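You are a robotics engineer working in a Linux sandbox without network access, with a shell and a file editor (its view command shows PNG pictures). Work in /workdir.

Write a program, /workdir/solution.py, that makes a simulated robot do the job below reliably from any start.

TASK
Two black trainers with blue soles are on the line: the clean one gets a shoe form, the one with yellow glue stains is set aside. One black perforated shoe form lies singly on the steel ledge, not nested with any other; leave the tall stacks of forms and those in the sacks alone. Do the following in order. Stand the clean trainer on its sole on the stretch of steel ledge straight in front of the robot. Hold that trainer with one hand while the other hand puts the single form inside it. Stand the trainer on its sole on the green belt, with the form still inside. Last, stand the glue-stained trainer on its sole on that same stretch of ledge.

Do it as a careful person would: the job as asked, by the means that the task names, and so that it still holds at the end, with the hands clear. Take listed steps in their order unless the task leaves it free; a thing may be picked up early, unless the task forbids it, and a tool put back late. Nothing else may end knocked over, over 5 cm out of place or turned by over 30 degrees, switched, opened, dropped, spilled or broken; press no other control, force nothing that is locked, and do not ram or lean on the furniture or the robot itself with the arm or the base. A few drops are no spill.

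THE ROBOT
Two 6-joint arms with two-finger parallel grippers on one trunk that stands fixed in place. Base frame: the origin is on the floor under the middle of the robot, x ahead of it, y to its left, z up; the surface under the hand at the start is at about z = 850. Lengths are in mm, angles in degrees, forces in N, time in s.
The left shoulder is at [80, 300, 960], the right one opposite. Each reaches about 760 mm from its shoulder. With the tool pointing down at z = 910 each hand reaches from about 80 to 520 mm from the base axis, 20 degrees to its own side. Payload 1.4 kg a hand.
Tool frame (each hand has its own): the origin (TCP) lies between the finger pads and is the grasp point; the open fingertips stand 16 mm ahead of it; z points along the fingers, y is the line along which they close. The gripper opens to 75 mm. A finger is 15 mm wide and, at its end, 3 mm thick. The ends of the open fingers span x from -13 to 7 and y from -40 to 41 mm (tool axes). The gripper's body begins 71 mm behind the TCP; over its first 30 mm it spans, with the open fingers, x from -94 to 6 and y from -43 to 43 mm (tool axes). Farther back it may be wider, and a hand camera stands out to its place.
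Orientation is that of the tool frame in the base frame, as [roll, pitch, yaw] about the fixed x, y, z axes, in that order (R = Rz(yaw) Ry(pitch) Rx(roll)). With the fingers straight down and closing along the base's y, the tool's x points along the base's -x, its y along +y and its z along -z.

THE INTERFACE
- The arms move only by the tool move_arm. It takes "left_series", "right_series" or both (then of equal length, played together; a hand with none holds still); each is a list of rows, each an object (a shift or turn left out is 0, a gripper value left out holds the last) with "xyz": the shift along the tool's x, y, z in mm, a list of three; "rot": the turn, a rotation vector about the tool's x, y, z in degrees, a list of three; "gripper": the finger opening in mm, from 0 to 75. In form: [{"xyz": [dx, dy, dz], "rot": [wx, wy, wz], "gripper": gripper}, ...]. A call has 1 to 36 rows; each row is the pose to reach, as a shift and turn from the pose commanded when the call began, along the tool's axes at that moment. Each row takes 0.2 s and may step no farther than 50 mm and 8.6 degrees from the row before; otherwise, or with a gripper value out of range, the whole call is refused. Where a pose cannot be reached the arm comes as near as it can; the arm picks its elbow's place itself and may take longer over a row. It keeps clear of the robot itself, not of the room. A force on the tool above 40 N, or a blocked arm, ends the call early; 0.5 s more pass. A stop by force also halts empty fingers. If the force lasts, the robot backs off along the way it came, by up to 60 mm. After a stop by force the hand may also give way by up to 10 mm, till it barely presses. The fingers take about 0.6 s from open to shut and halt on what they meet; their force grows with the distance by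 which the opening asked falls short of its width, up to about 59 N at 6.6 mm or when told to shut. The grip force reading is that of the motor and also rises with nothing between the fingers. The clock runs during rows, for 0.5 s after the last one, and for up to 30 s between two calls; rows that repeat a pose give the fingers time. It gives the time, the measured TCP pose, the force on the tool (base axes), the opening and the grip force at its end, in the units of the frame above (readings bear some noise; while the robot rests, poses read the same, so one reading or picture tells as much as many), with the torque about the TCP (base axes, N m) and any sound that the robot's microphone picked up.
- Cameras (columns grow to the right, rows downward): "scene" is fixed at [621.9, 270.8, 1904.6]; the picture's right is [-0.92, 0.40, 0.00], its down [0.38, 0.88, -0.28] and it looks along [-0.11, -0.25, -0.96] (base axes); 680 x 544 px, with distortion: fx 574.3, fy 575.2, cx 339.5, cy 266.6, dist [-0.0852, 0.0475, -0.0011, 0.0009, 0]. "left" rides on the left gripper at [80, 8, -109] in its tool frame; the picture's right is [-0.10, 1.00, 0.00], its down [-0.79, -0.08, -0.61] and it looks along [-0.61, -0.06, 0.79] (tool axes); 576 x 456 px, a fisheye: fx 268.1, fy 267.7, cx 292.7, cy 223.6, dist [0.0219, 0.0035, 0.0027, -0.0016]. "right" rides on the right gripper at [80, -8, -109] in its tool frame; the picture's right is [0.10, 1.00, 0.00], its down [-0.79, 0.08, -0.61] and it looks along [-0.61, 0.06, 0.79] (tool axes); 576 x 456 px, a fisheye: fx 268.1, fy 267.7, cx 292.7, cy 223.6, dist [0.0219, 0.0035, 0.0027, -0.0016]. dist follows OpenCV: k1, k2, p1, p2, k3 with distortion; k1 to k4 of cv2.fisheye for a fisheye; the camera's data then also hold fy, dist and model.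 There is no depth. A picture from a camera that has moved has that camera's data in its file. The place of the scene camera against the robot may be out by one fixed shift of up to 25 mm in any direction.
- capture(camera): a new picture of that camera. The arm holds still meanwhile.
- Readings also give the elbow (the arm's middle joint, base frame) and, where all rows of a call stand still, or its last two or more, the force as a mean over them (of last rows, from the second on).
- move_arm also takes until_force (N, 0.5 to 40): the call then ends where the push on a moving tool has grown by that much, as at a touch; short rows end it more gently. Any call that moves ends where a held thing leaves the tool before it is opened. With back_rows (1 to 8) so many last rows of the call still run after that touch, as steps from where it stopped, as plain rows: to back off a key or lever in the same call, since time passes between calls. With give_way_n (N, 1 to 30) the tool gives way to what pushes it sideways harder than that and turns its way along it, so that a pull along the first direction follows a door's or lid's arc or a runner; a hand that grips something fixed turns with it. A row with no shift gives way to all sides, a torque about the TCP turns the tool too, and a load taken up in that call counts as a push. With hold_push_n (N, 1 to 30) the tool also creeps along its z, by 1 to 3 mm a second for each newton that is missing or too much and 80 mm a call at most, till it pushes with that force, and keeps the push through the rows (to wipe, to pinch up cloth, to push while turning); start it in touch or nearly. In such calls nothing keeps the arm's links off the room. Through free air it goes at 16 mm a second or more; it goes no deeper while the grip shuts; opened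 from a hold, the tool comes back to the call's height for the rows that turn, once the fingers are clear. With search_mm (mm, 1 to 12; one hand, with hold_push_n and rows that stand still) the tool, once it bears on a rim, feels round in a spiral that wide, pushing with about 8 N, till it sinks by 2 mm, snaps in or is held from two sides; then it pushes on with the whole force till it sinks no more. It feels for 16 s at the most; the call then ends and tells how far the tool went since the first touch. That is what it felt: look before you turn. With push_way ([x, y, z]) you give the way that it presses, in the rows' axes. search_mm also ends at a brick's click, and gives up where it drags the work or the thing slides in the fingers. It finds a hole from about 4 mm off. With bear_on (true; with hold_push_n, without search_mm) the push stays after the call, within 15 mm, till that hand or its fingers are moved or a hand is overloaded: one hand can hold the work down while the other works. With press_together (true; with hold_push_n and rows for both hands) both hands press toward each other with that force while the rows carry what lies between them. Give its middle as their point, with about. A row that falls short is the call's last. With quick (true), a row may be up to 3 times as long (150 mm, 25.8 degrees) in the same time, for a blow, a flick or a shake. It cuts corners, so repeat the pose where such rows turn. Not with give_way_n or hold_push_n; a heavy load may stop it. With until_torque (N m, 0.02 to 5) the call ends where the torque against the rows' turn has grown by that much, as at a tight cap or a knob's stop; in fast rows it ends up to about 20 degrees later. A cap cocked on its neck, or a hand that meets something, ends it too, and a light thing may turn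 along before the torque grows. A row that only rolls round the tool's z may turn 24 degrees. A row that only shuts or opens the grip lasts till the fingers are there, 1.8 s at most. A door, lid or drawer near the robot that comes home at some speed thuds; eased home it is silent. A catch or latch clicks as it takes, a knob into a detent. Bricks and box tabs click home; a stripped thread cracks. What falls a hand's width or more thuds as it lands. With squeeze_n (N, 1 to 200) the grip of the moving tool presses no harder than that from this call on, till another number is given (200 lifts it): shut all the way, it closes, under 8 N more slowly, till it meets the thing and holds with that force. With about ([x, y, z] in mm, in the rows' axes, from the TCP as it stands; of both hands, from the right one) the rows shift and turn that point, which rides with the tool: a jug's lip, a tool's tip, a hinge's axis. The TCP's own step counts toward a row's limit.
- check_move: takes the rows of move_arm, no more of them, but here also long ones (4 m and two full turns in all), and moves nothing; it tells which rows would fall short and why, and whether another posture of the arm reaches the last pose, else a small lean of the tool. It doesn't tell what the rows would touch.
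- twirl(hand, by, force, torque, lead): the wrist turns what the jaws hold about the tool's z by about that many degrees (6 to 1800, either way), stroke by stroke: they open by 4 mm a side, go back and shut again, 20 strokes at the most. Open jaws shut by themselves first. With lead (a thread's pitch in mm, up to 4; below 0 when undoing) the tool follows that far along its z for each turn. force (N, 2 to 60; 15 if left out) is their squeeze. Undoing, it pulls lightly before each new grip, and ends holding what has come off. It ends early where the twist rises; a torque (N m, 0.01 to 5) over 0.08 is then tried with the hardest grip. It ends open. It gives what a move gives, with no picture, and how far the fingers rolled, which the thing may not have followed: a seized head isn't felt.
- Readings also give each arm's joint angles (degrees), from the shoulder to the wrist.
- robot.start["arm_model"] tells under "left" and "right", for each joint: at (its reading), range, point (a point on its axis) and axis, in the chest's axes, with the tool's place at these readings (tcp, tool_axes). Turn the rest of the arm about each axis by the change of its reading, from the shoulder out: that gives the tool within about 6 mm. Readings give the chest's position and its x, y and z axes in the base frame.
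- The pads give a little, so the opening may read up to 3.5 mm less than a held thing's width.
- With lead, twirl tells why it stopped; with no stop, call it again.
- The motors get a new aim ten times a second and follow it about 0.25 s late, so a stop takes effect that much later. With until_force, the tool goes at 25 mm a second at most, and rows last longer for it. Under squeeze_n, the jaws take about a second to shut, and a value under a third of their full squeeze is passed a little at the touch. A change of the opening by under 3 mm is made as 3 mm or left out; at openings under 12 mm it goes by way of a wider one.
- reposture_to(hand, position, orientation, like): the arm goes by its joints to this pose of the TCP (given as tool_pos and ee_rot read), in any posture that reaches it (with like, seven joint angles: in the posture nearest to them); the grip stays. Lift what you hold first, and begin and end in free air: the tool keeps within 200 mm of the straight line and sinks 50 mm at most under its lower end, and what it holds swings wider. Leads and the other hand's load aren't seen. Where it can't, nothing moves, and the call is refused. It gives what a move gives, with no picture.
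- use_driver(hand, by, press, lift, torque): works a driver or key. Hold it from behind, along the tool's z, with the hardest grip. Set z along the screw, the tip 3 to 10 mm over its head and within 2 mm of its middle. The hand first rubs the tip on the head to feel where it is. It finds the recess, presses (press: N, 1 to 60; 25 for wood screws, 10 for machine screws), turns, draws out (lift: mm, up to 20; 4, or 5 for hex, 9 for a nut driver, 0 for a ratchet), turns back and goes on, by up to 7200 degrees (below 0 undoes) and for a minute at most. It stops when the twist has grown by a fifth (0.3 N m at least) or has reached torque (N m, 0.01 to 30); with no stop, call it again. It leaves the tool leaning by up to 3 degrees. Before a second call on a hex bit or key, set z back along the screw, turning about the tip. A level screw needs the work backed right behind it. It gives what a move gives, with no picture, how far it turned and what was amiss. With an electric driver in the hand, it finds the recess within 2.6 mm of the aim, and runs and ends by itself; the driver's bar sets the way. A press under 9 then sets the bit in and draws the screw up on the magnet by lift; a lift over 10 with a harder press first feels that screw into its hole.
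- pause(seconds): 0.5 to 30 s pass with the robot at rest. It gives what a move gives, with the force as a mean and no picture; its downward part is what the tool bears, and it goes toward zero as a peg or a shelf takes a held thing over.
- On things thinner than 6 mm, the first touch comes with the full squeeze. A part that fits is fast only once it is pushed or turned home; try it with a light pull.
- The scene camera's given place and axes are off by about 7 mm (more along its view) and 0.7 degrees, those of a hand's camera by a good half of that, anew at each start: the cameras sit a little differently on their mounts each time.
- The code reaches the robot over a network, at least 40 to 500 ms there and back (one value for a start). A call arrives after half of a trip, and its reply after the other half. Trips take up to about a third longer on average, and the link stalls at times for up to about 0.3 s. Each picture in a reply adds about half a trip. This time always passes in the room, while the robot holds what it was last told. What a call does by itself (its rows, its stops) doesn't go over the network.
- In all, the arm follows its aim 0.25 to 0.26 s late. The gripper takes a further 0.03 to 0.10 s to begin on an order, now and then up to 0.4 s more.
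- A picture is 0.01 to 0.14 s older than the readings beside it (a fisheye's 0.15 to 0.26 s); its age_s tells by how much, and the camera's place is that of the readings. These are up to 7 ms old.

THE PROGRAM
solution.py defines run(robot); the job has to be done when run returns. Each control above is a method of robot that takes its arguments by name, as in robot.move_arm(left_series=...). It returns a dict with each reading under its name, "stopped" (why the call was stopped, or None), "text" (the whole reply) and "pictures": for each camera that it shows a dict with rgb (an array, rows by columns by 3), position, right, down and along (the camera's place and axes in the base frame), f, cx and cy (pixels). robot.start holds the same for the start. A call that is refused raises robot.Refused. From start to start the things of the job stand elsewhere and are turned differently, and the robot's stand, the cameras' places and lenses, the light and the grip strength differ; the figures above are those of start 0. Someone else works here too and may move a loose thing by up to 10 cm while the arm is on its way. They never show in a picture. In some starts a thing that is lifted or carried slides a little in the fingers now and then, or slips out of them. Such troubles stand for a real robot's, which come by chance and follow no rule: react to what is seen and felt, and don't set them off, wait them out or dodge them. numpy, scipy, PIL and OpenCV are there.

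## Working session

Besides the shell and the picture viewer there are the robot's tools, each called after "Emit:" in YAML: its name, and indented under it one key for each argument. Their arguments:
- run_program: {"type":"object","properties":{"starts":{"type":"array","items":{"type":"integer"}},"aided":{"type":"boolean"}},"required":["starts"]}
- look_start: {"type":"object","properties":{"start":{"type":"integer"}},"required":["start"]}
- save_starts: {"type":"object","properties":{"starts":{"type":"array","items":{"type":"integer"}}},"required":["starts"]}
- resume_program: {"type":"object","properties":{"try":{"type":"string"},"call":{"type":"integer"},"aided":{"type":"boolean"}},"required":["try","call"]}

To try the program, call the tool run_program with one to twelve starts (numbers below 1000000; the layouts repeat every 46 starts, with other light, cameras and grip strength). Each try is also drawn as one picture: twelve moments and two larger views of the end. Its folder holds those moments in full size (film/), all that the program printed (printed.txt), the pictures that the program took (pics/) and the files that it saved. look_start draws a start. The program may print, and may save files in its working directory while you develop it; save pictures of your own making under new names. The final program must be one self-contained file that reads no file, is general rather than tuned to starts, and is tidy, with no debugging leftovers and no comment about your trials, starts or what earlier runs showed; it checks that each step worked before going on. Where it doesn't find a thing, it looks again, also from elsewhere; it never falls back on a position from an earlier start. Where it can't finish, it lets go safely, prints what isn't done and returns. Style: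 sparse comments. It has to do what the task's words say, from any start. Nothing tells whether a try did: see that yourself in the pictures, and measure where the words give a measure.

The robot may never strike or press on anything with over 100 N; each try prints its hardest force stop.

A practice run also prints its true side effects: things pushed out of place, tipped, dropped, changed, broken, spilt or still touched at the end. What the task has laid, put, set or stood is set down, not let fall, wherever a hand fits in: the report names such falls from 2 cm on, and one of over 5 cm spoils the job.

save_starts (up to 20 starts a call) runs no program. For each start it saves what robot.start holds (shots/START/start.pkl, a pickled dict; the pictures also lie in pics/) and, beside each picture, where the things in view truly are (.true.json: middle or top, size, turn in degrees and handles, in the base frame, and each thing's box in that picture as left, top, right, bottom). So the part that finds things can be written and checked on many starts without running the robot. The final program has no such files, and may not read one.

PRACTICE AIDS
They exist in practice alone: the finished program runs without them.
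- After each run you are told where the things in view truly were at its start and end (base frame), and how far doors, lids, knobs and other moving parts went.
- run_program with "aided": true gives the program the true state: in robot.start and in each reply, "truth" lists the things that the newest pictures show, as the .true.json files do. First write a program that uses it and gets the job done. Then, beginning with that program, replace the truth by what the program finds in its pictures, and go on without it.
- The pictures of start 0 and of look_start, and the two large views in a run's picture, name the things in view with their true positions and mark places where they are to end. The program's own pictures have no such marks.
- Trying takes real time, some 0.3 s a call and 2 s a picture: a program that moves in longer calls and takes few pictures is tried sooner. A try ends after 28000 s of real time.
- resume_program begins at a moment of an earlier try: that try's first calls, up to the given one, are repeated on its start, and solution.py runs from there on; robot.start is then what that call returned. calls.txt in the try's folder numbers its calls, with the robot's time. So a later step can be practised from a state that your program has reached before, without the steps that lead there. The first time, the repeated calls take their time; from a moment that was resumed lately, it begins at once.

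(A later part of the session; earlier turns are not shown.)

```bash
cd /workdir; ls runs/036_start232 runs/036_start197; cat src/d_job.py
```

```text
runs/036_start197:
calls.txt
film
film.png
pics
printed.txt
solution.py

runs/036_start232:
calls.txt
film
film.png
pics
printed.txt
solution.py


# ---------------------------------------------------------------- the job

class Cell:
    def __init__(self, robot):
        self.robot, self.reading = robot, robot.start
        self.arms = {hand: Arm(self, hand) for hand in SIDE}
        self.world, self.scene_error, self.swings = None, np.zeros(6), cycle([20, 32, 10])
        self.seated, self.set_aside, self.moves = False, False, 0

    def scene(self):
        cam = Camera(self.robot.capture(camera="scene")["pictures"]["scene"])
        cam.T = cam.moved(self.scene_error)
        return cam

    def find(self, cams):
        """Looks for the things with one camera after the other. A form inside the clean trainer is left out."""
        known = self.world.things if self.world else {}
        found, trainers = {}, []
        for cam in cams:
            for score, T in find_trainers(cam, [known[k] for k in known if k != "form"]):
                if score > 0.75 and len(trainers) < 2 and all(apart(T, other)[0] > 85 for other, _ in trainers):
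                    trainers.append((T, yellow_share(cam, T)))
            if len(trainers) == 2:
                def fit(order):
                    moved = sum(apart(known[k], T)[0] for k, (T, _) in zip(MESH, order) if k in known)
                    return 100 * (order[1][1] - order[0][1]) - moved / 200
                found.update((k, T) for k, (T, _) in zip(MESH, max(trainers, trainers[::-1], key=fit)))
                if known and is_filled(cams[0], found["clean"]):
                    return {k: found[k] for k in ("clean", "stained")}
            for score, T in find_forms(cam, [T for T, _ in trainers], [known[k] for k in known if k == "form"]):
                if score > (1.15 if known and self.world.berth("form", T, MESH) > 5 else 1.32):
                    found.setdefault("form", T)
            if len(found) == len(MESH):
                return found
        raise Setback("did not find: " + ", ".join(k for k in MESH if k not in found))

    def overview(self):
        """Pictures of the workplace from the scene camera and from both raised hands, each time a little aside."""
        swing = next(self.swings)
        for arm in self.arms.values():
            arm.sweep([[-swing * SIDE[arm.hand], -30, 88, 82, 0, 0]])
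            arm.grip(75)
        hands = [arm.camera(calibrate=True) for arm in self.arms.values()]
        for cam in hands:
            cam.T = shift(-SAG_BACK) @ cam.T
        for arm in self.arms.values():
            arm.sweep([HOME], NARROW)
        return [self.scene(), *hands]

    def survey(self):
        for arm in self.arms.values():
            if arm.hand in self.robot.start["pictures"]:
                arm.calibrate(self.robot.start["pictures"][arm.hand])
            arm.grip(NARROW)
            q = arm.joints()
            arm.jump(forward(arm.hand, q + [0, -12, 8, 0, 0, 0])[0])
            arm.sweep([[q[0], -35, 110, 62, 0, 0]])
        for _ in range(3):
            scene, *hands = cams = self.overview()
            if all(arm.mount_share for arm in self.arms.values()):
                break
        things, self.scene_error, hands = align(scene, hands, self.find(cams))
        ledge = find_ledge(scene)
        self.world = World(things, ledge, find_stacks([scene, *hands], ledge))

    def home(self):
        for arm in self.arms.values():
            if np.abs(arm.joints() - HOME).max() > 2:
                arm.goto(forward(arm.hand, HOME)[0])

    def review(self):
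        """Takes the arms out of the way and sees where everything is now."""
        self.home()
        try:
            things = self.find([self.scene()])
        except Setback:
            things = self.find(self.overview())
        self.world.update(things)

    def look(self, arm, name, first=False):
        """Finds the thing anew with the hand's camera, and with it the error of the arm's readings."""
        cam, S = arm.camera(calibrate=first and arm.gap() > 74), self.world.things[name]
        if arm.held is not None:
            self.in_hand(arm, cam)
            hide(cam, place(inv(arm.held @ arm.mount), FORM.points[::5]), 5)
        model = lambda x: inv(cam.moved([*x[:3], 0, 0, x[3]])) @ shift(x[4], x[5]) @ S @ spin(Z, x[6])
        view, x = (cam, MESH[name], model), np.r_[np.zeros(4) if first else arm.error, 0, 0, 0]
        sigma, radius = np.array([3, 3, 3, 6, 12, 12, 2.5]) * (1 if first else 0.5), 48 if first else 24
        loose = arm.held is None
        x, share = locate(view, x, sigma, radius, 10 if loose or first else 0)
        if first and (share < 0.4 or np.hypot(x[4], x[5]) > (28 if loose else 45)) or loose and share < 0.25:
            raise Setback(f"the {name} is not where it was")
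        if first or share > (0.65 if name == "form" else 0.4):
            arm.error = x[:4]
            self.world.things[name] = shift(x[4], x[5]) @ S @ spin(Z, x[6])

    def in_hand(self, arm, cam):
        """Sees how the form sits in the fingers."""
        sigma = [2, 6, 4, 6, 1.5, 5]
        view = cam, FORM, lambda x: inv(arm.held @ arm.mount) @ nudge(x)
        starts = np.zeros(6), slide(view, np.zeros(6), sigma, 30)[0]
        x, (share,) = max((refine([view], x, sigma, centre=np.zeros(6)) for x in starts), key=lambda fit: fit[1][0])
        if share > 0.85 or share > 0.7 and (np.abs(x) > 9).any():
            arm.held = inv(nudge(x)) @ arm.held
        distance, angle = apart(arm.held, arm.working[1].T)
        if distance > 22 or angle > 18:
            raise Setback("the form has slid in the fingers")

    def take(self, arm, name, grasp):
        things = self.world.things
        self.world.tried[name].append((arm.hand, grasp))
        arm.goto(things[name] @ grasp.poses[0], grasp.opening)
        self.look(arm, name, first=True)
        arm.working = name, grasp
        ready, there = arm.eased(name, grasp)
        target = lambda G: arm.corrected(things[name] @ G)
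        miss = lambda G: (inv(target(G)) @ arm.at())[:3, 3]
        snug = grasp.kind == "form"
        for _ in range(2 + snug):
            if snug:
                arm.reach(target(ready), tolerance=1.7, tries=4, axes=(1, 1, 0.3))
            else:
                arm.reach(target(ready), tolerance=3)
            self.look(arm, name)
            if np.linalg.norm(miss(ready) * ([0.7, 2.5, 0.5] if snug else 1)) < 6:
                break
        for _ in range(2):
            if snug:
                arm.reach(shift(z=-2) @ target(there), 8, axes=(1, 1, 0), tries=2, most=7)
            else:
                arm.reach(target(there), 8)
            self.look(arm, name)
            if np.linalg.norm(miss(there)) < 4.5 + snug:
                break
        arm.grip(0, grasp.squeeze)
        arm.grip(0, grasp.squeeze)
        self.check_hold(arm)

    def check_hold(self, arm):
        if not arm.holds():
            raise Setback(f"the {arm.hand} hand has no hold on the {arm.working[0]}")

    def let_go(self, arm):
        _, grasp = arm.working
        arm.held = None
        arm.grip(grasp.opening)
        S = arm.here() @ inv(grasp.T)
        arm.reach(S @ grasp.poses[1], 10, 6, 2)
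        arm.reach(S @ grasp.poses[0], 16, tries=1)
        arm.working = None

    def move(self, name, hand, grasp, goal):
        """Carries or drags a thing to the goal, lets go of it and looks where it stands."""
        arm, world = self.arms[hand], self.world
        seen = world.things[name]
        self.take(arm, name, grasp)
        start, taken = world.things[name], arm.here()
        G = inv(start) @ taken
        # Near by, the arm's readings differ from the scene camera by as much as they do here.
        offset = (start - seen)[:2, 3] * np.exp(-apart(seen, goal)[0] / 250)
        path = (world.way(hand, name, G, start, shift(*offset) @ goal, grasp)
                or world.way(hand, name, G, start, goal, grasp))
        if not path:
            raise Setback(f"no free way for the {name}")
        self.set_aside = self.set_aside and name != "clean"
        try:
            if grasp.carries:
                arm.reach(shift(z=grasp.lift) @ taken, 12, 7, axes=(0, 0, 1))
                self.check_hold(arm)
            arm.follow(path)
            self.check_hold(arm)
            arm.reach(path[-1], tolerance=5, tries=2)
        finally:
            P = arm.here() @ inv(G)
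            world.things[name] = stand(*P[:2, 3], heading(P))
            if arm.holds():
                arm.reach(shift(z=-2) @ world.things[name] @ G, 8, 3, axes=(0, 0, 1), most=6)
        self.moves += 1
        self.let_go(arm)
        self.review()

    def put_in(self, hand, fill, hold):
        arm, things = self.arms[hand], self.world.things
        seen = things["clean"]
        self.take(arm.other(), "clean", hold)
        things["clean"] = seen
        self.take(arm, "form", fill)
        taken = arm.here()
        arm.held = inv(things["form"]) @ taken
        try:
            arm.reach(shift(z=40) @ arm.at(), 12, tries=1)
            self.check_hold(arm)
            self.in_hand(arm, arm.camera())
            arm.grip(0)
            q, slack = inverse(hand, seen @ BESIDE @ arm.held)
            best = np.argmin(toll(slack, arm.room(q, ["form"])) - np.abs(BESIDE[:, 1, 3]) / 30)
            arm.goto(seen @ BESIDE[best] @ arm.held, skip=["form"])
            self.insert(arm)
        except Setback:
            if arm.holds():
                self.put_back(arm, taken)
            raise
        self.release_form(arm)

    def insert(self, arm):
        self.look(arm, "clean", first=True)
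        if not any(self.slip_under(arm, lower) for lower in (0, 4, -3)):
            raise Setback("could not lift the tongue")
        self.check_hold(arm.other())

    def put_back(self, arm, taken):
        arm.line(shift(z=max(TABLE + 190 - arm.at()[2, 3], 10)) @ arm.aim)
        arm.goto(shift(z=45) @ taken, skip=["form"])
        arm.grip(0, 15)
        arm.held = None
        arm.reach(taken, 8, 3, most=6)

    def form_to(self, arm, step, tries=1, most=5):
        arm.reach(arm.corrected(self.world.things["clean"] @ step @ arm.held), 8, 2.5, tries, most=most)

    def tongue(self, arm):
        """The tongue's angle, -90 if it is out of sight. While it is low, it also shows where the trainer is."""
        cam, things = arm.camera(), self.world.things
        if arm.held is not None:
            self.check_hold(arm)
            self.in_hand(arm, cam)
        cam.T = cam.moved([*arm.error[:3], 0, 0, arm.error[3]])
        angle, x, y = find_tongue(cam, things["clean"]) or (-90, 0, 0)
        if -35 < angle < 25:
            things["clean"] = things["clean"] @ shift(x, y)
        return angle

    def slip_under(self, arm, lower):
        """One try to lead the form under the tongue. Backs out and returns False if the tongue goes down."""
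        self.form_to(arm, DOWN[0], 2)
        self.look(arm, "clean")
        self.form_to(arm, DOWN[1], 3)
        self.look(arm, "clean")
        self.tongue(arm)
        self.form_to(arm, shift(z=-lower) @ DOWN[2], 3)
        way_out = [nose(-30, 90, 45)]
        try:
            if self.tongue(arm) > -38:
                for step in LIFT:
                    self.form_to(arm, shift(z=-lower) @ step, most=2)
                angle = self.tongue(arm)
                if 5 < angle < 37:
                    self.form_to(arm, shift(4, 0, min(42 - angle, 14)) @ LIFT[-1], most=2)
                    angle = self.tongue(arm)
                for step in UNDER if angle > 28 else ():
                    way_out.append(step)
                    self.form_to(arm, step, 1 + (len(way_out) > len(UNDER)))
                    if self.tongue(arm) < 20:
                        break
                    if len(way_out) > len(UNDER):
                        way_out = []
        finally:
            for step in way_out[::-1] if arm.holds() else ():
                self.form_to(arm, step, most=0)
        return not way_out

    def release_form(self, arm):
        things = self.world.things
        back = lambda x, z: arm.line(things["clean"] @ shift(-x, 0, z) @ inv(things["clean"]) @ arm.aim)
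        for _ in range(7):
            arm.grip(75)
            if arm.gap() > 73:
                break
            # Deep in the collar the fingers have no room to open.
            arm.grip(58)
            back(4, 8)
        else:
            raise Setback("the fingers do not open in the trainer")
        arm.held = None
        del things["form"]
        back(22, 40)
        arm.working = None
        self.seated = -38 < self.tongue(arm) < 12
        arm.grip(NARROW)
        self.let_go(arm.other())
        self.review()

    def recover(self):
        for arm in sorted(self.arms.values(), key=lambda arm: not arm.working or arm.working[0] != "form"):
            if arm.working:
                self.let_go(arm)
        if self.world:
            self.review()

    def to_do(self):
        """What is left of the job, in its order."""
        world = self.world
        left = ["stand the clean trainer on the ledge and put the form in", "stand the clean trainer on the belt",
                "stand the stained trainer on the ledge"]
        if not world or "form" in world.things:
            return left
        if world.on_belt("clean", world.things["clean"]) < 3:
            return left[1:]
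        return left[2:] if not self.set_aside or world.on_ledge("stained", world.things["stained"]) < 0 else []

    def step(self):
        left = len(self.to_do())
        if not self.world:
            self.survey()
        elif left == 3:
            name, plan = self.world.staging(1.5 + 0.7 * max(self.moves - 2, 0))
            self.move(name, *plan) if name else self.put_in(*plan)
        elif left == 2:
            self.move("clean", *self.world.to_belt())
        else:
            self.move("stained", *self.world.to_ledge())
            self.set_aside = True

    def work(self):
        shaken, in_a_row = False, 0
        for round_ in range(34):
            try:
                if shaken:
                    self.recover()
                shaken = False
                if not self.to_do() or in_a_row > 4 or round_ > 30:
                    break
                self.step()
                in_a_row = self.world.nearer = 0
            except (Setback, ValueError, self.robot.Refused) as trouble:
                print("Setback:", trouble)
                shaken, in_a_row = True, in_a_row + 1
                if isinstance(trouble, Blocked):
                    self.world.nearer = min(self.world.nearer + 10, 30)
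                if in_a_row > 4 and not any(arm.working for arm in self.arms.values()):
                    break
        if self.world and not any(arm.working for arm in self.arms.values()):
            with suppress(Setback, self.robot.Refused):
                self.home()
        for words in self.to_do():
            print("Not done:", words)
        if len(self.to_do()) < 3 and not self.seated:
            print("Not sure: the form may not lie flat in the trainer")


def run(robot):
    Cell(robot).work()
```

```bash
cd /workdir; cat src/bc_plan.py; cat src/c_arm.py
```

```text
# ---------------------------------------------------------------- planning

TRAINER_BLOCKS = [(-124, -120, 10, 112), (-96, -92, 32, 98), (-82, 40, 46, 86), (40, 86, 46, 68)]
BLOCKS = {"clean": TRAINER_BLOCKS, "stained": TRAINER_BLOCKS, "form": [(-36, 30, 34, 40)]}
TRAINER_BALLS = np.array([(x, 0, 45, 46) for x in (-86, -43, 0, 43, 86)], float)
BODY = {"clean": TRAINER_BALLS, "stained": TRAINER_BALLS,
        "form": np.array([(-42, 0, 16, 32), (-8, 0, 12, 35), (30, 0, 8, 33)], float)}
SHELF = [(-380, 380, 110, 50)], stand(25, 0, 90)
# What is gripped: the opening before, the squeeze, the gaps that mean a hold, and the lift.
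GRIPS = {"wall": (34, 200, (2, 14), 30), "form": (75, 20, (58, 71), 22),
         "tab": (40, 200, (7, 21), 8), "dial": (42, 25, (17, 28), 6)}


class Grasp:
    """A way to take a thing: the tool's pose in the thing's frame and the poses that lead there."""

    def __init__(self, kind, T, cost, approach, spare=0):
        self.kind, self.T, self.cost = kind, T, cost
        self.opening, self.squeeze, self.gaps, self.lift = GRIPS[kind]
        self.carries = kind in ("wall", "form")
        self.poses = np.array([shift(*-back * T[:2, 2], up) @ T for back, up in approach] + [T @ shift(z=-spare)])


def wall_grasp(y, azimuth, pitch):
    return Grasp("wall", tool(-46 if azimuth else -52, y, 63, azimuth, pitch), 1.0, [(35, 56), (0, 38)])


def tab_grasp(azimuth, pitch):
    askew = abs(azimuth) > 40
    T = tool(-125, 0, 105 if askew else 102, azimuth, pitch) @ shift(z=-7)
    return Grasp("tab", T, 1.0 + abs(azimuth) / 60 + 2 * askew, [(60, 18), (22, 8)])


def dial_grasp(azimuth, pitch, spare=0):
    T = tool(48.8, 0, 83, azimuth, pitch) @ shift(z=-np.interp(pitch, [10, 25], [8, 2]))
    return Grasp("dial", T, 1.6 + abs(wrap(azimuth - 180)) / 200 + spare / 2, [(60, 28), (16 + spare, 18)], spare)


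def form_grasp(x, azimuth, pitch, lean=0):
    """The pads have to meet near the widest place, or they squeeze the form out."""
    flat = np.cos(np.radians(pitch))
    tips = tool(x + 25 * max(-flat if azimuth else flat, 0), 0, 1 + max(4 * flat, -9 * flat), azimuth, pitch)
    glare = 0 if azimuth else max(75 - pitch, 0) / 25
    return Grasp("form", shift(z=0.6 * abs(lean)) @ spin(X, lean) @ tips @ shift(z=-16),
                 1.0 + abs(pitch - 90) / 150 + glare + abs(lean) / 3, [(0, 55), (0, 22)])


def nose(x, z, slope):
    """The form's pose in the trainer's frame, by the place of its tip and its slope."""
    return shift(x, 0, z) @ spin(Y, slope) @ shift(-62.5)


WALLS = ([wall_grasp(y, 0, pitch) for y in (-37, 37) for pitch in (45, 55, 68, 82, 98)]
         + [wall_grasp(y, 180, pitch) for y in (-37, 37) for pitch in (53, 65, 80)])
TABS = [tab_grasp(azimuth, pitch) for pitch in (22, 10) for azimuth in (-15, 0, 15)]
FAR_TABS = [tab_grasp(azimuth, 4) for azimuth in (-90, -78, 78, 90)]
DIALS = [dial_grasp(azimuth, *how) for how in ((16,), (11,), (25,), (11, 8)) for azimuth in range(80, 281, 10)]
FORM_GRASPS = [form_grasp(-10, azimuth, pitch) for azimuth in (0, 180) for pitch in (52, 65, 80, 95, 110)]
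ODD_FORM_GRASPS = [form_grasp(-10, *how) for how in product((0, 180), (47, 58, 72, 88, 102, 120), (0, -8, 8))]
GRASPS = dict.fromkeys(MESH, WALLS + TABS + FAR_TABS + DIALS) | {"form": FORM_GRASPS + ODD_FORM_GRASPS}
LATER_GRASPS = dict.fromkeys(MESH, WALLS + TABS[:3] + DIALS[1:21:3]) | {"form": FORM_GRASPS}
HOLDS = [Grasp("tab", tool(-133, 0, 101, 0, pitch), 0, [(45, 14), (22, 6)]) for pitch in (10, 17, 24)]
FILLS = [form_grasp(-20, 180, pitch) for pitch in (91, 98, 106, 114)]
# From beside the trainer the form's tip goes down behind the tongue, lifts it, and goes on under it.
BESIDE = shift(y=[80, -80, 45, -45, 0]) @ nose(35, 125, 40)
DOWN = np.array([nose(-40, 105, 48), nose(-41, 53, 51), nose(-34, 36, 52)])
LIFT = np.array([nose(-21, 34, 49), nose(-18, 50, 39), nose(-12, 71, 29), nose(-3, 86, 24), nose(3, 92, 23)])
UNDER = np.array([nose(10, 80, 23), nose(17, 61, 27), nose(27, 44, 32), nose(36, 27, 39)])


def load(name, G):
    return np.c_[place(inv(G), BODY[name][:, :3]), BODY[name][:, 3]]


def move_cost(grasp, A, B):
    """The cost of taking a thing from the poses A to the poses B."""
    x, y = np.moveaxis((B @ grasp.T)[..., :2, 3] - (A @ grasp.T)[..., :2, 3], -1, 0)
    distance, turn = np.hypot(x, y), wrap(heading(B) - heading(A))
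    if grasp.carries:
        return distance / 2000 + np.abs(turn) / 600
    cost = np.where((distance < 360) & (np.abs(turn) < 100), distance / 400 + np.abs(turn) / 120, np.inf)
    if grasp.kind == "dial":
        # The dial would open if the trailing trainer turned farther to the left than the hand.
        bearing, fade = np.radians(wrap(np.degrees(np.arctan2(y, x)) - heading(A))), np.exp(-distance / 122)
        by_itself = np.degrees(bearing - 2 * np.arctan(np.tan(bearing / 2) * fade)) - 8 * (1 - fade)
        return cost + np.maximum(by_itself - turn, 0) ** 2 / 150
    # A forefoot that skids sideways lags, and tips the trainer if the tab is held from the side.
    x, y = np.moveaxis(((B - A) @ [60, 0, 0, 1])[..., :2], -1, 0)
    course = np.radians(heading(A) + turn / 2)
    skid = np.abs(y * np.cos(course) - x * np.sin(course)) + np.hypot(x, y) * np.abs(turn) / 250
    return cost + (skid / (16 if grasp in FAR_TABS else 65)) ** 2


def cheapest(options, most):
    return sorted((option for option in options if option[0] < np.inf), key=lambda option: option[0])[:most]


def toll(slack, room):
    return np.where((slack > 0.3) & (room > 3), 2 * np.exp(-np.abs(slack) / 7) + 6 * np.exp(-np.abs(room) / 8), np.inf)


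class World:
    """Where the things, the ledge and the stacks are, and which moves they leave open."""

    def __init__(self, things, ledge, stacks):
        self.things, self.ledge = things, ledge
        self.to_stacks = cv2.distanceTransform(1 - stacks, cv2.DIST_L2, 5) * CELL - CELL / 2
        y, taken = GRID[0, :, 1], np.r_[1, stacks.any(0)[1:-1], 1] > 0
        ends = zip(y[taken], y[taken][1:])
        self.right, self.left = min(((a, b) for a, b in ends if b - a > 350), key=lambda end: abs(sum(end)))
        self.tried = {name: [] for name in things}  # hands and grasps that have left it where it is
        self.last_seen = dict(things)
        self.nearer = 0  # how much of the margin round the stacks is given up

    def update(self, things):
        for name, T in things.items():
            if name not in self.last_seen or (apart(self.last_seen[name], T) > np.array([30, 15])).any():
                self.tried[name] = []
        self.things, self.last_seen = things, dict(things)

    def doubt(self, name, hand, grasp):
        alike = [other for side, other in self.tried[name] if side == hand and other.kind == grasp.kind]
        return 0.7 * len(alike) + 2 * alike.count(grasp)

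    def clearance(self, points, radii, skip):
        """Free space round balls. That to the stacks, which are known least, counts for less."""
        i, j = np.moveaxis(np.clip(np.round((points[..., :2] - GRID[0, 0]) / CELL).astype(int), 0,
                                   np.array(GRID.shape[:2]) - 1), -1, 0)
        nearest = distance_to(*SHELF, points)
        for name, T in self.things.items():
            if name not in skip:
                nearest = np.minimum(nearest, distance_to(BLOCKS[name], T, points))
        return np.minimum(nearest - radii, 0.55 * (self.to_stacks[i, j] + self.nearer - radii)).min(-1)

    def room(self, arm_balls, skip=()):
        """Free space round an arm. Above the table, which is known best, less of it is asked for."""
        centres, radii = arm_balls
        above = (centres[..., 2] - TABLE - radii)[..., -LINKS - len(HAND_BALLS):]
        return np.minimum(self.clearance(centres, radii, skip), 2 * above.min(-1) + 18)

    def berth(self, name, P, skip=()):
        """Free space round a thing at the poses P."""
        centres = place(P, BODY[name][:, :3])
        return self.clearance(centres, BODY[name][:, 3], [name, *skip])

    def within(self, name, P, near, far):
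        """How far a thing keeps inside these bounds in x, and between the stacks."""
        x, y, _ = np.moveaxis(place(P, BODY[name][:, :3]), -1, 0)
        return (np.minimum.reduce([x - near, far - x, y - self.right, self.left - y]) - BODY[name][:, 3]).min(-1)

    def on_ledge(self, name, P):
        return self.within(name, P, self.ledge - 125, self.ledge + 125)

    def on_belt(self, name, P):
        return self.within(name, P, self.ledge + 140, self.ledge + 680)

    def placements(self, name, skip=()):
        x = np.arange(self.ledge - 68, self.ledge + 90 if name == "form" else 790, 20)
        P = stand(*np.meshgrid(x, np.arange(self.right, self.left, 30), np.arange(0, 360, 15))).reshape(-1, 4, 4)
        P = P[self.within(name, P, self.ledge - 125, np.inf) > 10]
        return P[self.berth(name, P, skip) > 25]

    def strain(self, hand, poses, gap, skip):
        """The cost of going through each series of tool poses; infinite where the arm can't."""
        q, slack = inverse(hand, poses)
        slack, room = slack.min(-1), np.zeros(len(poses))
        room[slack > 0] = self.room(balls(hand, q[slack > 0][:, [0, -1]], gap), skip).min(-1)
        return toll(slack, room)

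    def use(self, hand, grasp, name, P, skip=()):
        return self.strain(hand, P[:, None] @ grasp.poses, grasp.opening, [name, *skip])

    def way(self, hand, name, G, start, goal, grasp):
        """Tool poses that take a thing held at G from start to goal, low over the table, or None."""
        lift = grasp.lift * grasp.carries, grasp.lift

        def to_thing(states):
            P = stand(*np.moveaxis(states, -1, 0))
            if grasp.kind == "dial":
                # The forefoot is lifted over the ledge's edge, on which the sole would catch.
                before = place(P, BODY[name][:, :3])[..., 0].min(-1) - self.ledge - 170
                P[..., 2, 3] = np.maximum(P[..., 2, 3], TABLE + np.interp(before, [35, 80], [13, 0]))
            return P

        def room(states):
            P = to_thing(states)
            q, slack = inverse(hand, P @ G)
            space = np.minimum(self.room(balls(hand, q, 30), [name]), self.berth(name, P) - 15 * (not lift[0]))
            return np.where(slack > 0.1, np.minimum(space, 8 + 2 * slack), -99)

        first, last = (np.array([*T[:2, 3], heading(T), TABLE + up]) for T, up in zip((start, goal), lift))
        turn = wrap(last[2] - first[2])
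        for last[2] in first[2] + turn, first[2] + turn - 360 * np.sign(turn):
            q = inverse(hand, to_thing(np.linspace(first, last, 30)) @ G)[0]
            if np.abs(np.diff(q[:, 5])).max() < 90:
                high = TABLE + (75 if lift[0] else lift[1])
                corners = route(first, last, room, [self.ledge - 120, self.right, -720, TABLE + lift[0]],
                                [900, self.left, 720, high], np.array([1, 1, 2.2, 3]), 18)
                return corners and rows_along(corners, lambda s: to_thing(s) @ G, 26 if lift[0] else 13)

    def next_move(self, name, P, value):
        """The first move of the cheapest way to bring a thing to one of the poses P, given what each is worth."""
        now = self.things[name]
        costs = {(hand, grasp): self.use(hand, grasp, name, P) for hand, grasp in product(SIDE, LATER_GRASPS[name])}
        landing = {True: 0, False: 5 * np.exp((25 - self.berth(name, P)) / 14)}  # drags end less exactly than carries
        for _ in range(3):
            for (_, grasp), cost in costs.items():
                rest = cost + value + landing[grasp.carries]
                start, end = np.flatnonzero(cost < np.inf), np.argsort(rest)[:1 if grasp.carries else 180:3]
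                onward = (move_cost(grasp, P[start, None], P[end]) + rest[end]).min(1)
                value[start] = np.minimum(value[start], grasp.cost + cost[start] + onward)
        value = np.minimum(value, 20 + np.linalg.norm(P[:, :2, 3] - [self.ledge, 0], axis=1) / 50)
        distance, turn = apart(now, P)
        value[(distance < (7 if name == "form" else 15)) & (turn < 12)] = np.inf
        options = []
        for hand, kind in product(SIDE, GRIPS):
            firsts = [(grasp.cost + self.use(hand, grasp, name, now[None])[0] + self.doubt(name, hand, grasp), grasp)
                      for grasp in GRASPS[name] if grasp.kind == kind]
            ends = []
            for first, grasp in cheapest(firsts, 14):
                total = first + move_cost(grasp, now, P) + value + landing[grasp.carries]
                total[total < np.inf] += self.use(hand, grasp, name, P[total < np.inf])
                ends += [(total[i], hand, grasp, P[i]) for i in np.argsort(total)[[0, 1, 6]]]
            options += cheapest(ends, 8)
        for _, hand, grasp, goal in cheapest(options, 32):
            if self.way(hand, name, grasp.poses[-1], now, goal, grasp):
                return hand, grasp, goal
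        raise Blocked(f"found no way to move the {name}")

    def setups(self, S, F):
        """Each filling hand and grasp, its cost with the trainer at each S and the form at each F, and the holds."""
        skip = ["clean", "form"]
        for hand, holder in ("left", "right"), ("right", "left"):
            holds = np.array([hold.cost + self.use(holder, hold, "clean", S, skip) for hold in HOLDS])
            best_hold = np.array([hold.T for hold in HOLDS])[holds.argmin(0)]
            holding, radii = balls(holder, inverse(holder, S @ best_hold)[0], 14)
            for fill in FILLS:
                poses = S[:, None] @ np.array([DOWN[0], DOWN[-1], LIFT[-1], UNDER[-1]]) @ fill.T
                filling = holds.min(0) + self.strain(hand, poses, 70, skip) + self.doubt("form", hand, fill)
                filling += toll(99, between(balls(hand, inverse(hand, poses[:, 1])[0], 70), (holding, radii)) + 25)
                taking = self.use(hand, fill, "form", F, skip)
                cost, open_to = filling[:, None] + taking, taking < np.inf
                above, taker = (balls(hand, inverse(hand, F[open_to] @ T)[0], 75, load("form", fill.T))
                                for T in fill.poses[[0, -1]])
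                for i in np.flatnonzero(filling < np.inf):
                    room = (distance_to(TRAINER_BLOCKS, S[i], taker[0]) - taker[1]).min(-1)
                    cost[i, open_to] += toll(99, np.minimum(room - 6, between(above, (holding[i], radii)) - 30))
                yield hand, fill, cost, holds.argmin(0)

    def stations(self, name, skip=()):
        S = self.placements(name, skip)
        return S[self.on_ledge(name, S) > 10]

    def off_centre(self, name, S):
        """The cost of places on the ledge: straight ahead and well inside is best."""
        y = S[:, 1, 3]
        to_ends, to_edges = np.minimum(y - self.right - 40, self.left - y), self.on_ledge(name, S)
        return np.abs(y) / 500 + 3 * np.exp(-np.maximum(to_ends - 130, 0) / 25) + np.exp(-to_edges.clip(-9) / 10)

    def staging(self, effort):
        """What is to be moved next before the form can be put in, or the hands' parts if all is ready.
        The effort is what one more move counts for."""
        here, form = self.things["clean"], self.things["form"]
        S, F = self.stations("clean", ["form"]), self.placements("form", ["clean"])
        F = F[self.on_ledge("form", F) > 18]
        handy = np.minimum.reduce([self.use(hand, grasp, "clean", S, ["form"]) for hand, grasp in product(SIDE, WALLS)])
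        S, extra = S[handy < np.inf], handy[handy < np.inf] + effort
        S, extra = np.r_[S, [here]], np.r_[extra, 0 if self.on_ledge("clean", here) > -5 else np.inf]
        extra += self.off_centre("clean", S)
        setups = list(self.setups(S, np.r_[F, [form]]))
        cost = np.minimum.reduce([cost for _, _, cost, _ in setups]) + extra[:, None]
        in_the_way = self.hindrance("form", np.r_[F, [form]], "clean")
        cost[:-1] += in_the_way - in_the_way.min()
        by_trainer = cost[:-1, -1] + toll(99, self.berth("clean", S[:-1]) - 16)
        by_form = cost[:, :-1].min(0) + effort + toll(99, self.berth("form", F) - 16)
        if cost[-1, -1] < min(by_trainer.min(), by_form.min()) + 0.5:
            hand, fill, _, holds = min(setups, key=lambda setup: setup[2][-1, -1])
            return None, (hand, fill, HOLDS[holds[-1]])
        ways = sorted([("clean", S[:-1], by_trainer), ("form", F, by_form)], key=lambda way: way[2].min())
        make_room = "clean", S[:-1], extra[:-1] + toll(99, self.berth("clean", S[:-1]) - 55)
        for name, goals, value in [*ways, make_room]:
            with suppress(Blocked):
                return name, self.toward(name, goals, value)
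        raise Blocked("found no way to bring the trainer and the form together")

    def toward(self, name, goals, value):
        goals, value, P = goals[value < np.inf], value[value < np.inf], self.placements(name)
        if not len(goals):
            raise Blocked(f"found no place for the {name}")
        return self.next_move(name, np.r_[goals, P], np.r_[value - value.min(), np.full(len(P), np.inf)])

    def hindrance(self, name, P, other):
        """The cost of taking the other thing if this one stands at the poses P."""
        S, costs = self.things[other], [np.full(len(P), 15.0)]
        for hand, grasp in product(SIDE, GRASPS[other]):
            cost = grasp.cost + self.use(hand, grasp, other, S[None], [name])[0]
            if cost < np.inf:
                centres, radii = balls(hand, inverse(hand, S @ grasp.poses[-1])[0], grasp.opening)
                costs.append(cost + toll(99, (distance_to(BLOCKS[name], P, centres) - radii).min(-1) - 25))
        return np.min(costs, 0)

    def to_belt(self):
        P = self.placements("clean")
        P = P[self.on_belt("clean", P) > 12]
        crowding = 3 * np.exp(-self.berth("clean", P) / 50) + self.hindrance("clean", P, "stained")
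        return self.toward("clean", P, crowding + 2 * np.exp(-self.on_belt("clean", P) / 40))

    def to_ledge(self):
        S = self.stations("stained")
        return self.toward("stained", S, 2 * self.off_centre("stained", S))


# ---------------------------------------------------------------- arms

HOME = np.array([0, -45, 125, 60, 0, 0.0])
NARROW = 20.0
SAG_BACK = 9.0  # an arm that leans back for an overview hangs this far behind its readings
NO_LOAD = np.zeros((0, 4))


class Arm:
    def __init__(self, cell, hand):
        self.cell, self.hand = cell, hand
        self.aim = self.at()
        side = SIDE[hand]
        right, along = np.array([-0.097 * side, 0.995, -0.001]), np.array([-0.609, -0.060 * side, 0.791])
        axes = Rot.from_matrix(np.c_[right, np.cross(along, right), along]).as_matrix()
        self.mount = self.given_mount = pose(axes, [80, 7.9 * side, -109.4])
        self.mount_share = 0.0
        self.error = np.zeros(4)  # how the tool is really turned and raised against its readings
        self.working = None  # the name of the thing that the fingers are at, and the grasp
        self.held = None  # the tool's pose in the frame of a form that it has lifted

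    def calibrate(self, picture):
        """Finds where the hand's camera really sits from how it sees the open fingers."""
        sigma = [0.4, 0.4, 0.4, 3, 3, 4]
        view = Camera(picture), OPEN_FINGERS, lambda x: inv(self.given_mount @ nudge(x))
        x, (share,) = refine([view], slide(view, np.zeros(6), sigma, 18)[0], sigma, centre=np.zeros(6))
        if share > max(self.mount_share, 0.6):
            self.mount, self.mount_share = self.given_mount @ nudge(x), share

    def camera(self, calibrate=False):
        """A new picture with the tool's pose, and with the hand itself masked."""
        self.cell.reading = self.cell.robot.pause(seconds=0.5)
        picture = self.cell.robot.capture(camera=self.hand)["pictures"][self.hand]
        if calibrate:
            self.calibrate(picture)
        cam = Camera(picture)
        cam.tool = cam.T @ inv(self.given_mount)
        cam.T, cam.pivot = cam.tool @ self.mount, cam.tool[:3, 3]
        for points in finger_points(self.gap()):
            hide(cam, place(inv(self.mount), points), 4)
        cam.blind[305:, 150:440] = 1
        return cam

    def at(self):
        read = self.cell.reading
        R = Rot.from_euler("xyz", read[self.hand + "_ee_rot"], degrees=True).as_matrix()
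        return pose(R, read[self.hand + "_tool_pos"])

    def here(self):
        """The commanded orientation at the measured place."""
        return pose(self.aim[:3, :3], self.at()[:3, 3])

    def gap(self):
        return self.cell.reading[self.hand + "_finger_gap"]

    def other(self):
        return next(arm for arm in self.cell.arms.values() if arm is not self)

    def holds(self):
        return self.working[1].gaps[0] < self.gap() < self.working[1].gaps[1]

    def balls(self, q):
        return balls(self.hand, q, self.gap(), NO_LOAD if self.held is None else load("form", self.held))

    def joints(self):
        return inverse(self.hand, self.aim)[0]

    def corrected(self, T):
        """What the readings have to show for the tool to be at T."""
        return shift(z=-self.error[3]) @ about(T[:3, 3], nudge([*-self.error[:3], 0, 0, 0])) @ T

    def eased(self, name, grasp):
        """The poses of a grasp, turned about the upright where the arm would otherwise fall short."""
        turns = np.arange(-14, 15, 2) * (not grasp.carries)
        options, world = about(grasp.T[:3, 3], spin(Z, turns)), self.cell.world
        q, slack = inverse(self.hand, np.array([self.corrected(T) for T in world.things[name] @ options @ grasp.T]))
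        room = world.room(balls(self.hand, q, grasp.opening), [name])
        turn = options[np.argmax(np.minimum(slack, 7) + 2 * np.minimum(room, 12) - 0.2 * np.abs(turns))]
        return turn @ grasp.poses[1], turn @ grasp.T

    def play(self, path, opening=None, strict=True, **options):
        """Moves through the poses, or as near to them as the joints go."""
        grip = {} if opening is None else {"gripper": float(opening)}
        path = attainable(self.hand, np.array(path))
        for part in np.array_split(path, (len(path) - 1) // 36 + 1):
            rows = [{"xyz": D[:3, 3].tolist(), "rot": turned(np.eye(4), D).tolist(), **grip}
                    for D in inv(self.aim) @ part]
            reply = self.cell.reading = self.cell.robot.move_arm(**{self.hand + "_series": rows}, **options)
            if reply["stopped"] or "out of reach" in reply["text"]:
                self.jump(attainable(self.hand, self.at()))
                if strict or reply["stopped"]:
                    raise Setback(f"the {self.hand} arm stopped: {reply['stopped'] or 'out of reach'}")
                return
            self.aim = part[-1]

    def line(self, T, step=20.0):
        self.play(straight(self.aim, T, step), strict=False)

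    def grip(self, opening, squeeze=200):
        self.play([self.aim], opening, strict=False, squeeze_n=squeeze)

    def jump(self, T):
        """A short move by the joints, after which the commanded pose is exactly known."""
        turn = Rot.from_matrix(T[:3, :3]).as_euler("xyz", degrees=True)
        self.aim = self.at()
        self.cell.reading = self.cell.robot.reposture_to(
            hand=self.hand, position=T[:3, 3].tolist(), orientation=turn.tolist())
        self.aim = self.at() if self.cell.reading["stopped"] else T

    def sweep(self, corners, opening=None, step=30):
        self.play(rows_along(np.array([self.joints(), *corners]), lambda q: forward(self.hand, q)[0], step), opening)

    def room(self, q, skip):
        own = centres, radii = self.balls(q)
        above = (centres[..., 2] - TABLE - radii).min(-1)
        beside = between(own, self.other().balls(self.other().joints()))
        foot = (distance_to([(0, 0, 45, 40)], shift(*arm_base(self.hand)), centres) - radii)[..., :-LINKS].min(-1)
        return np.minimum.reduce([self.cell.world.room(own, skip), beside, above + 10, foot])

    def goto(self, T, opening=None, skip=()):
        """Moves through free air to T with the fingers near together, and opens them there."""
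        if self.held is None and self.gap() > 45:
            self.grip(NARROW)
        low, scale = np.maximum(LOW + 4, [-100, -60, 30, -90, -90, -120]), np.array([7, 6, 5, 3.5, 2.5, 1.5])
        goal, room = inverse(self.hand, T)[0], lambda q: self.room(q, skip)
        for margin in 32, 18, 8:
            corners = route(self.joints(), goal, room, low, HIGH - 4, scale, margin)
            if corners:
                break
        else:
            raise Setback(f"no free way for the {self.hand} arm")
        self.sweep(corners[1:], step=32 if self.held is None else 24)
        if opening:
            self.grip(opening)

    def short_of(self, T):
        """The way that is left to T, for the fingers or for the tip of the form in them."""
        point = [0, 0, 0, 1] if self.held is None else inv(self.held) @ [62.5, 0, 0, 1]
        return ((T - self.at()) @ point)[:3]

    def lead(self, most):
        return np.clip(self.short_of(self.aim), [-12, -12, -most], [12, 12, 40])

    def reach(self, T, step=12.0, tolerance=2.0, tries=3, axes=(1, 1, 1), most=12):
        """Leads the soft joints on until the readings show the tool at T. Returns what is left of the way."""
        for _ in range(tries):
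            lead = self.lead(most)
            self.line(shift(*lead) @ T, step)
            miss = self.short_of(T)
            if np.linalg.norm(miss * axes) < tolerance:
                break
            T = shift(*np.where(axes, 0, -miss)) @ T
        return miss

    def follow(self, path):
        """Moves through the poses, making up for the arm's sag on the way."""
        for part in np.array_split(np.array(path), (len(path) - 1) // 9 + 1):
            lead = self.lead(5) * [0, 0, 1]
            way = [self.aim, *(shift(*lead) @ part)]
            self.play(np.concatenate([straight(a, b, 45) for a, b in zip(way, way[1:])]))
```

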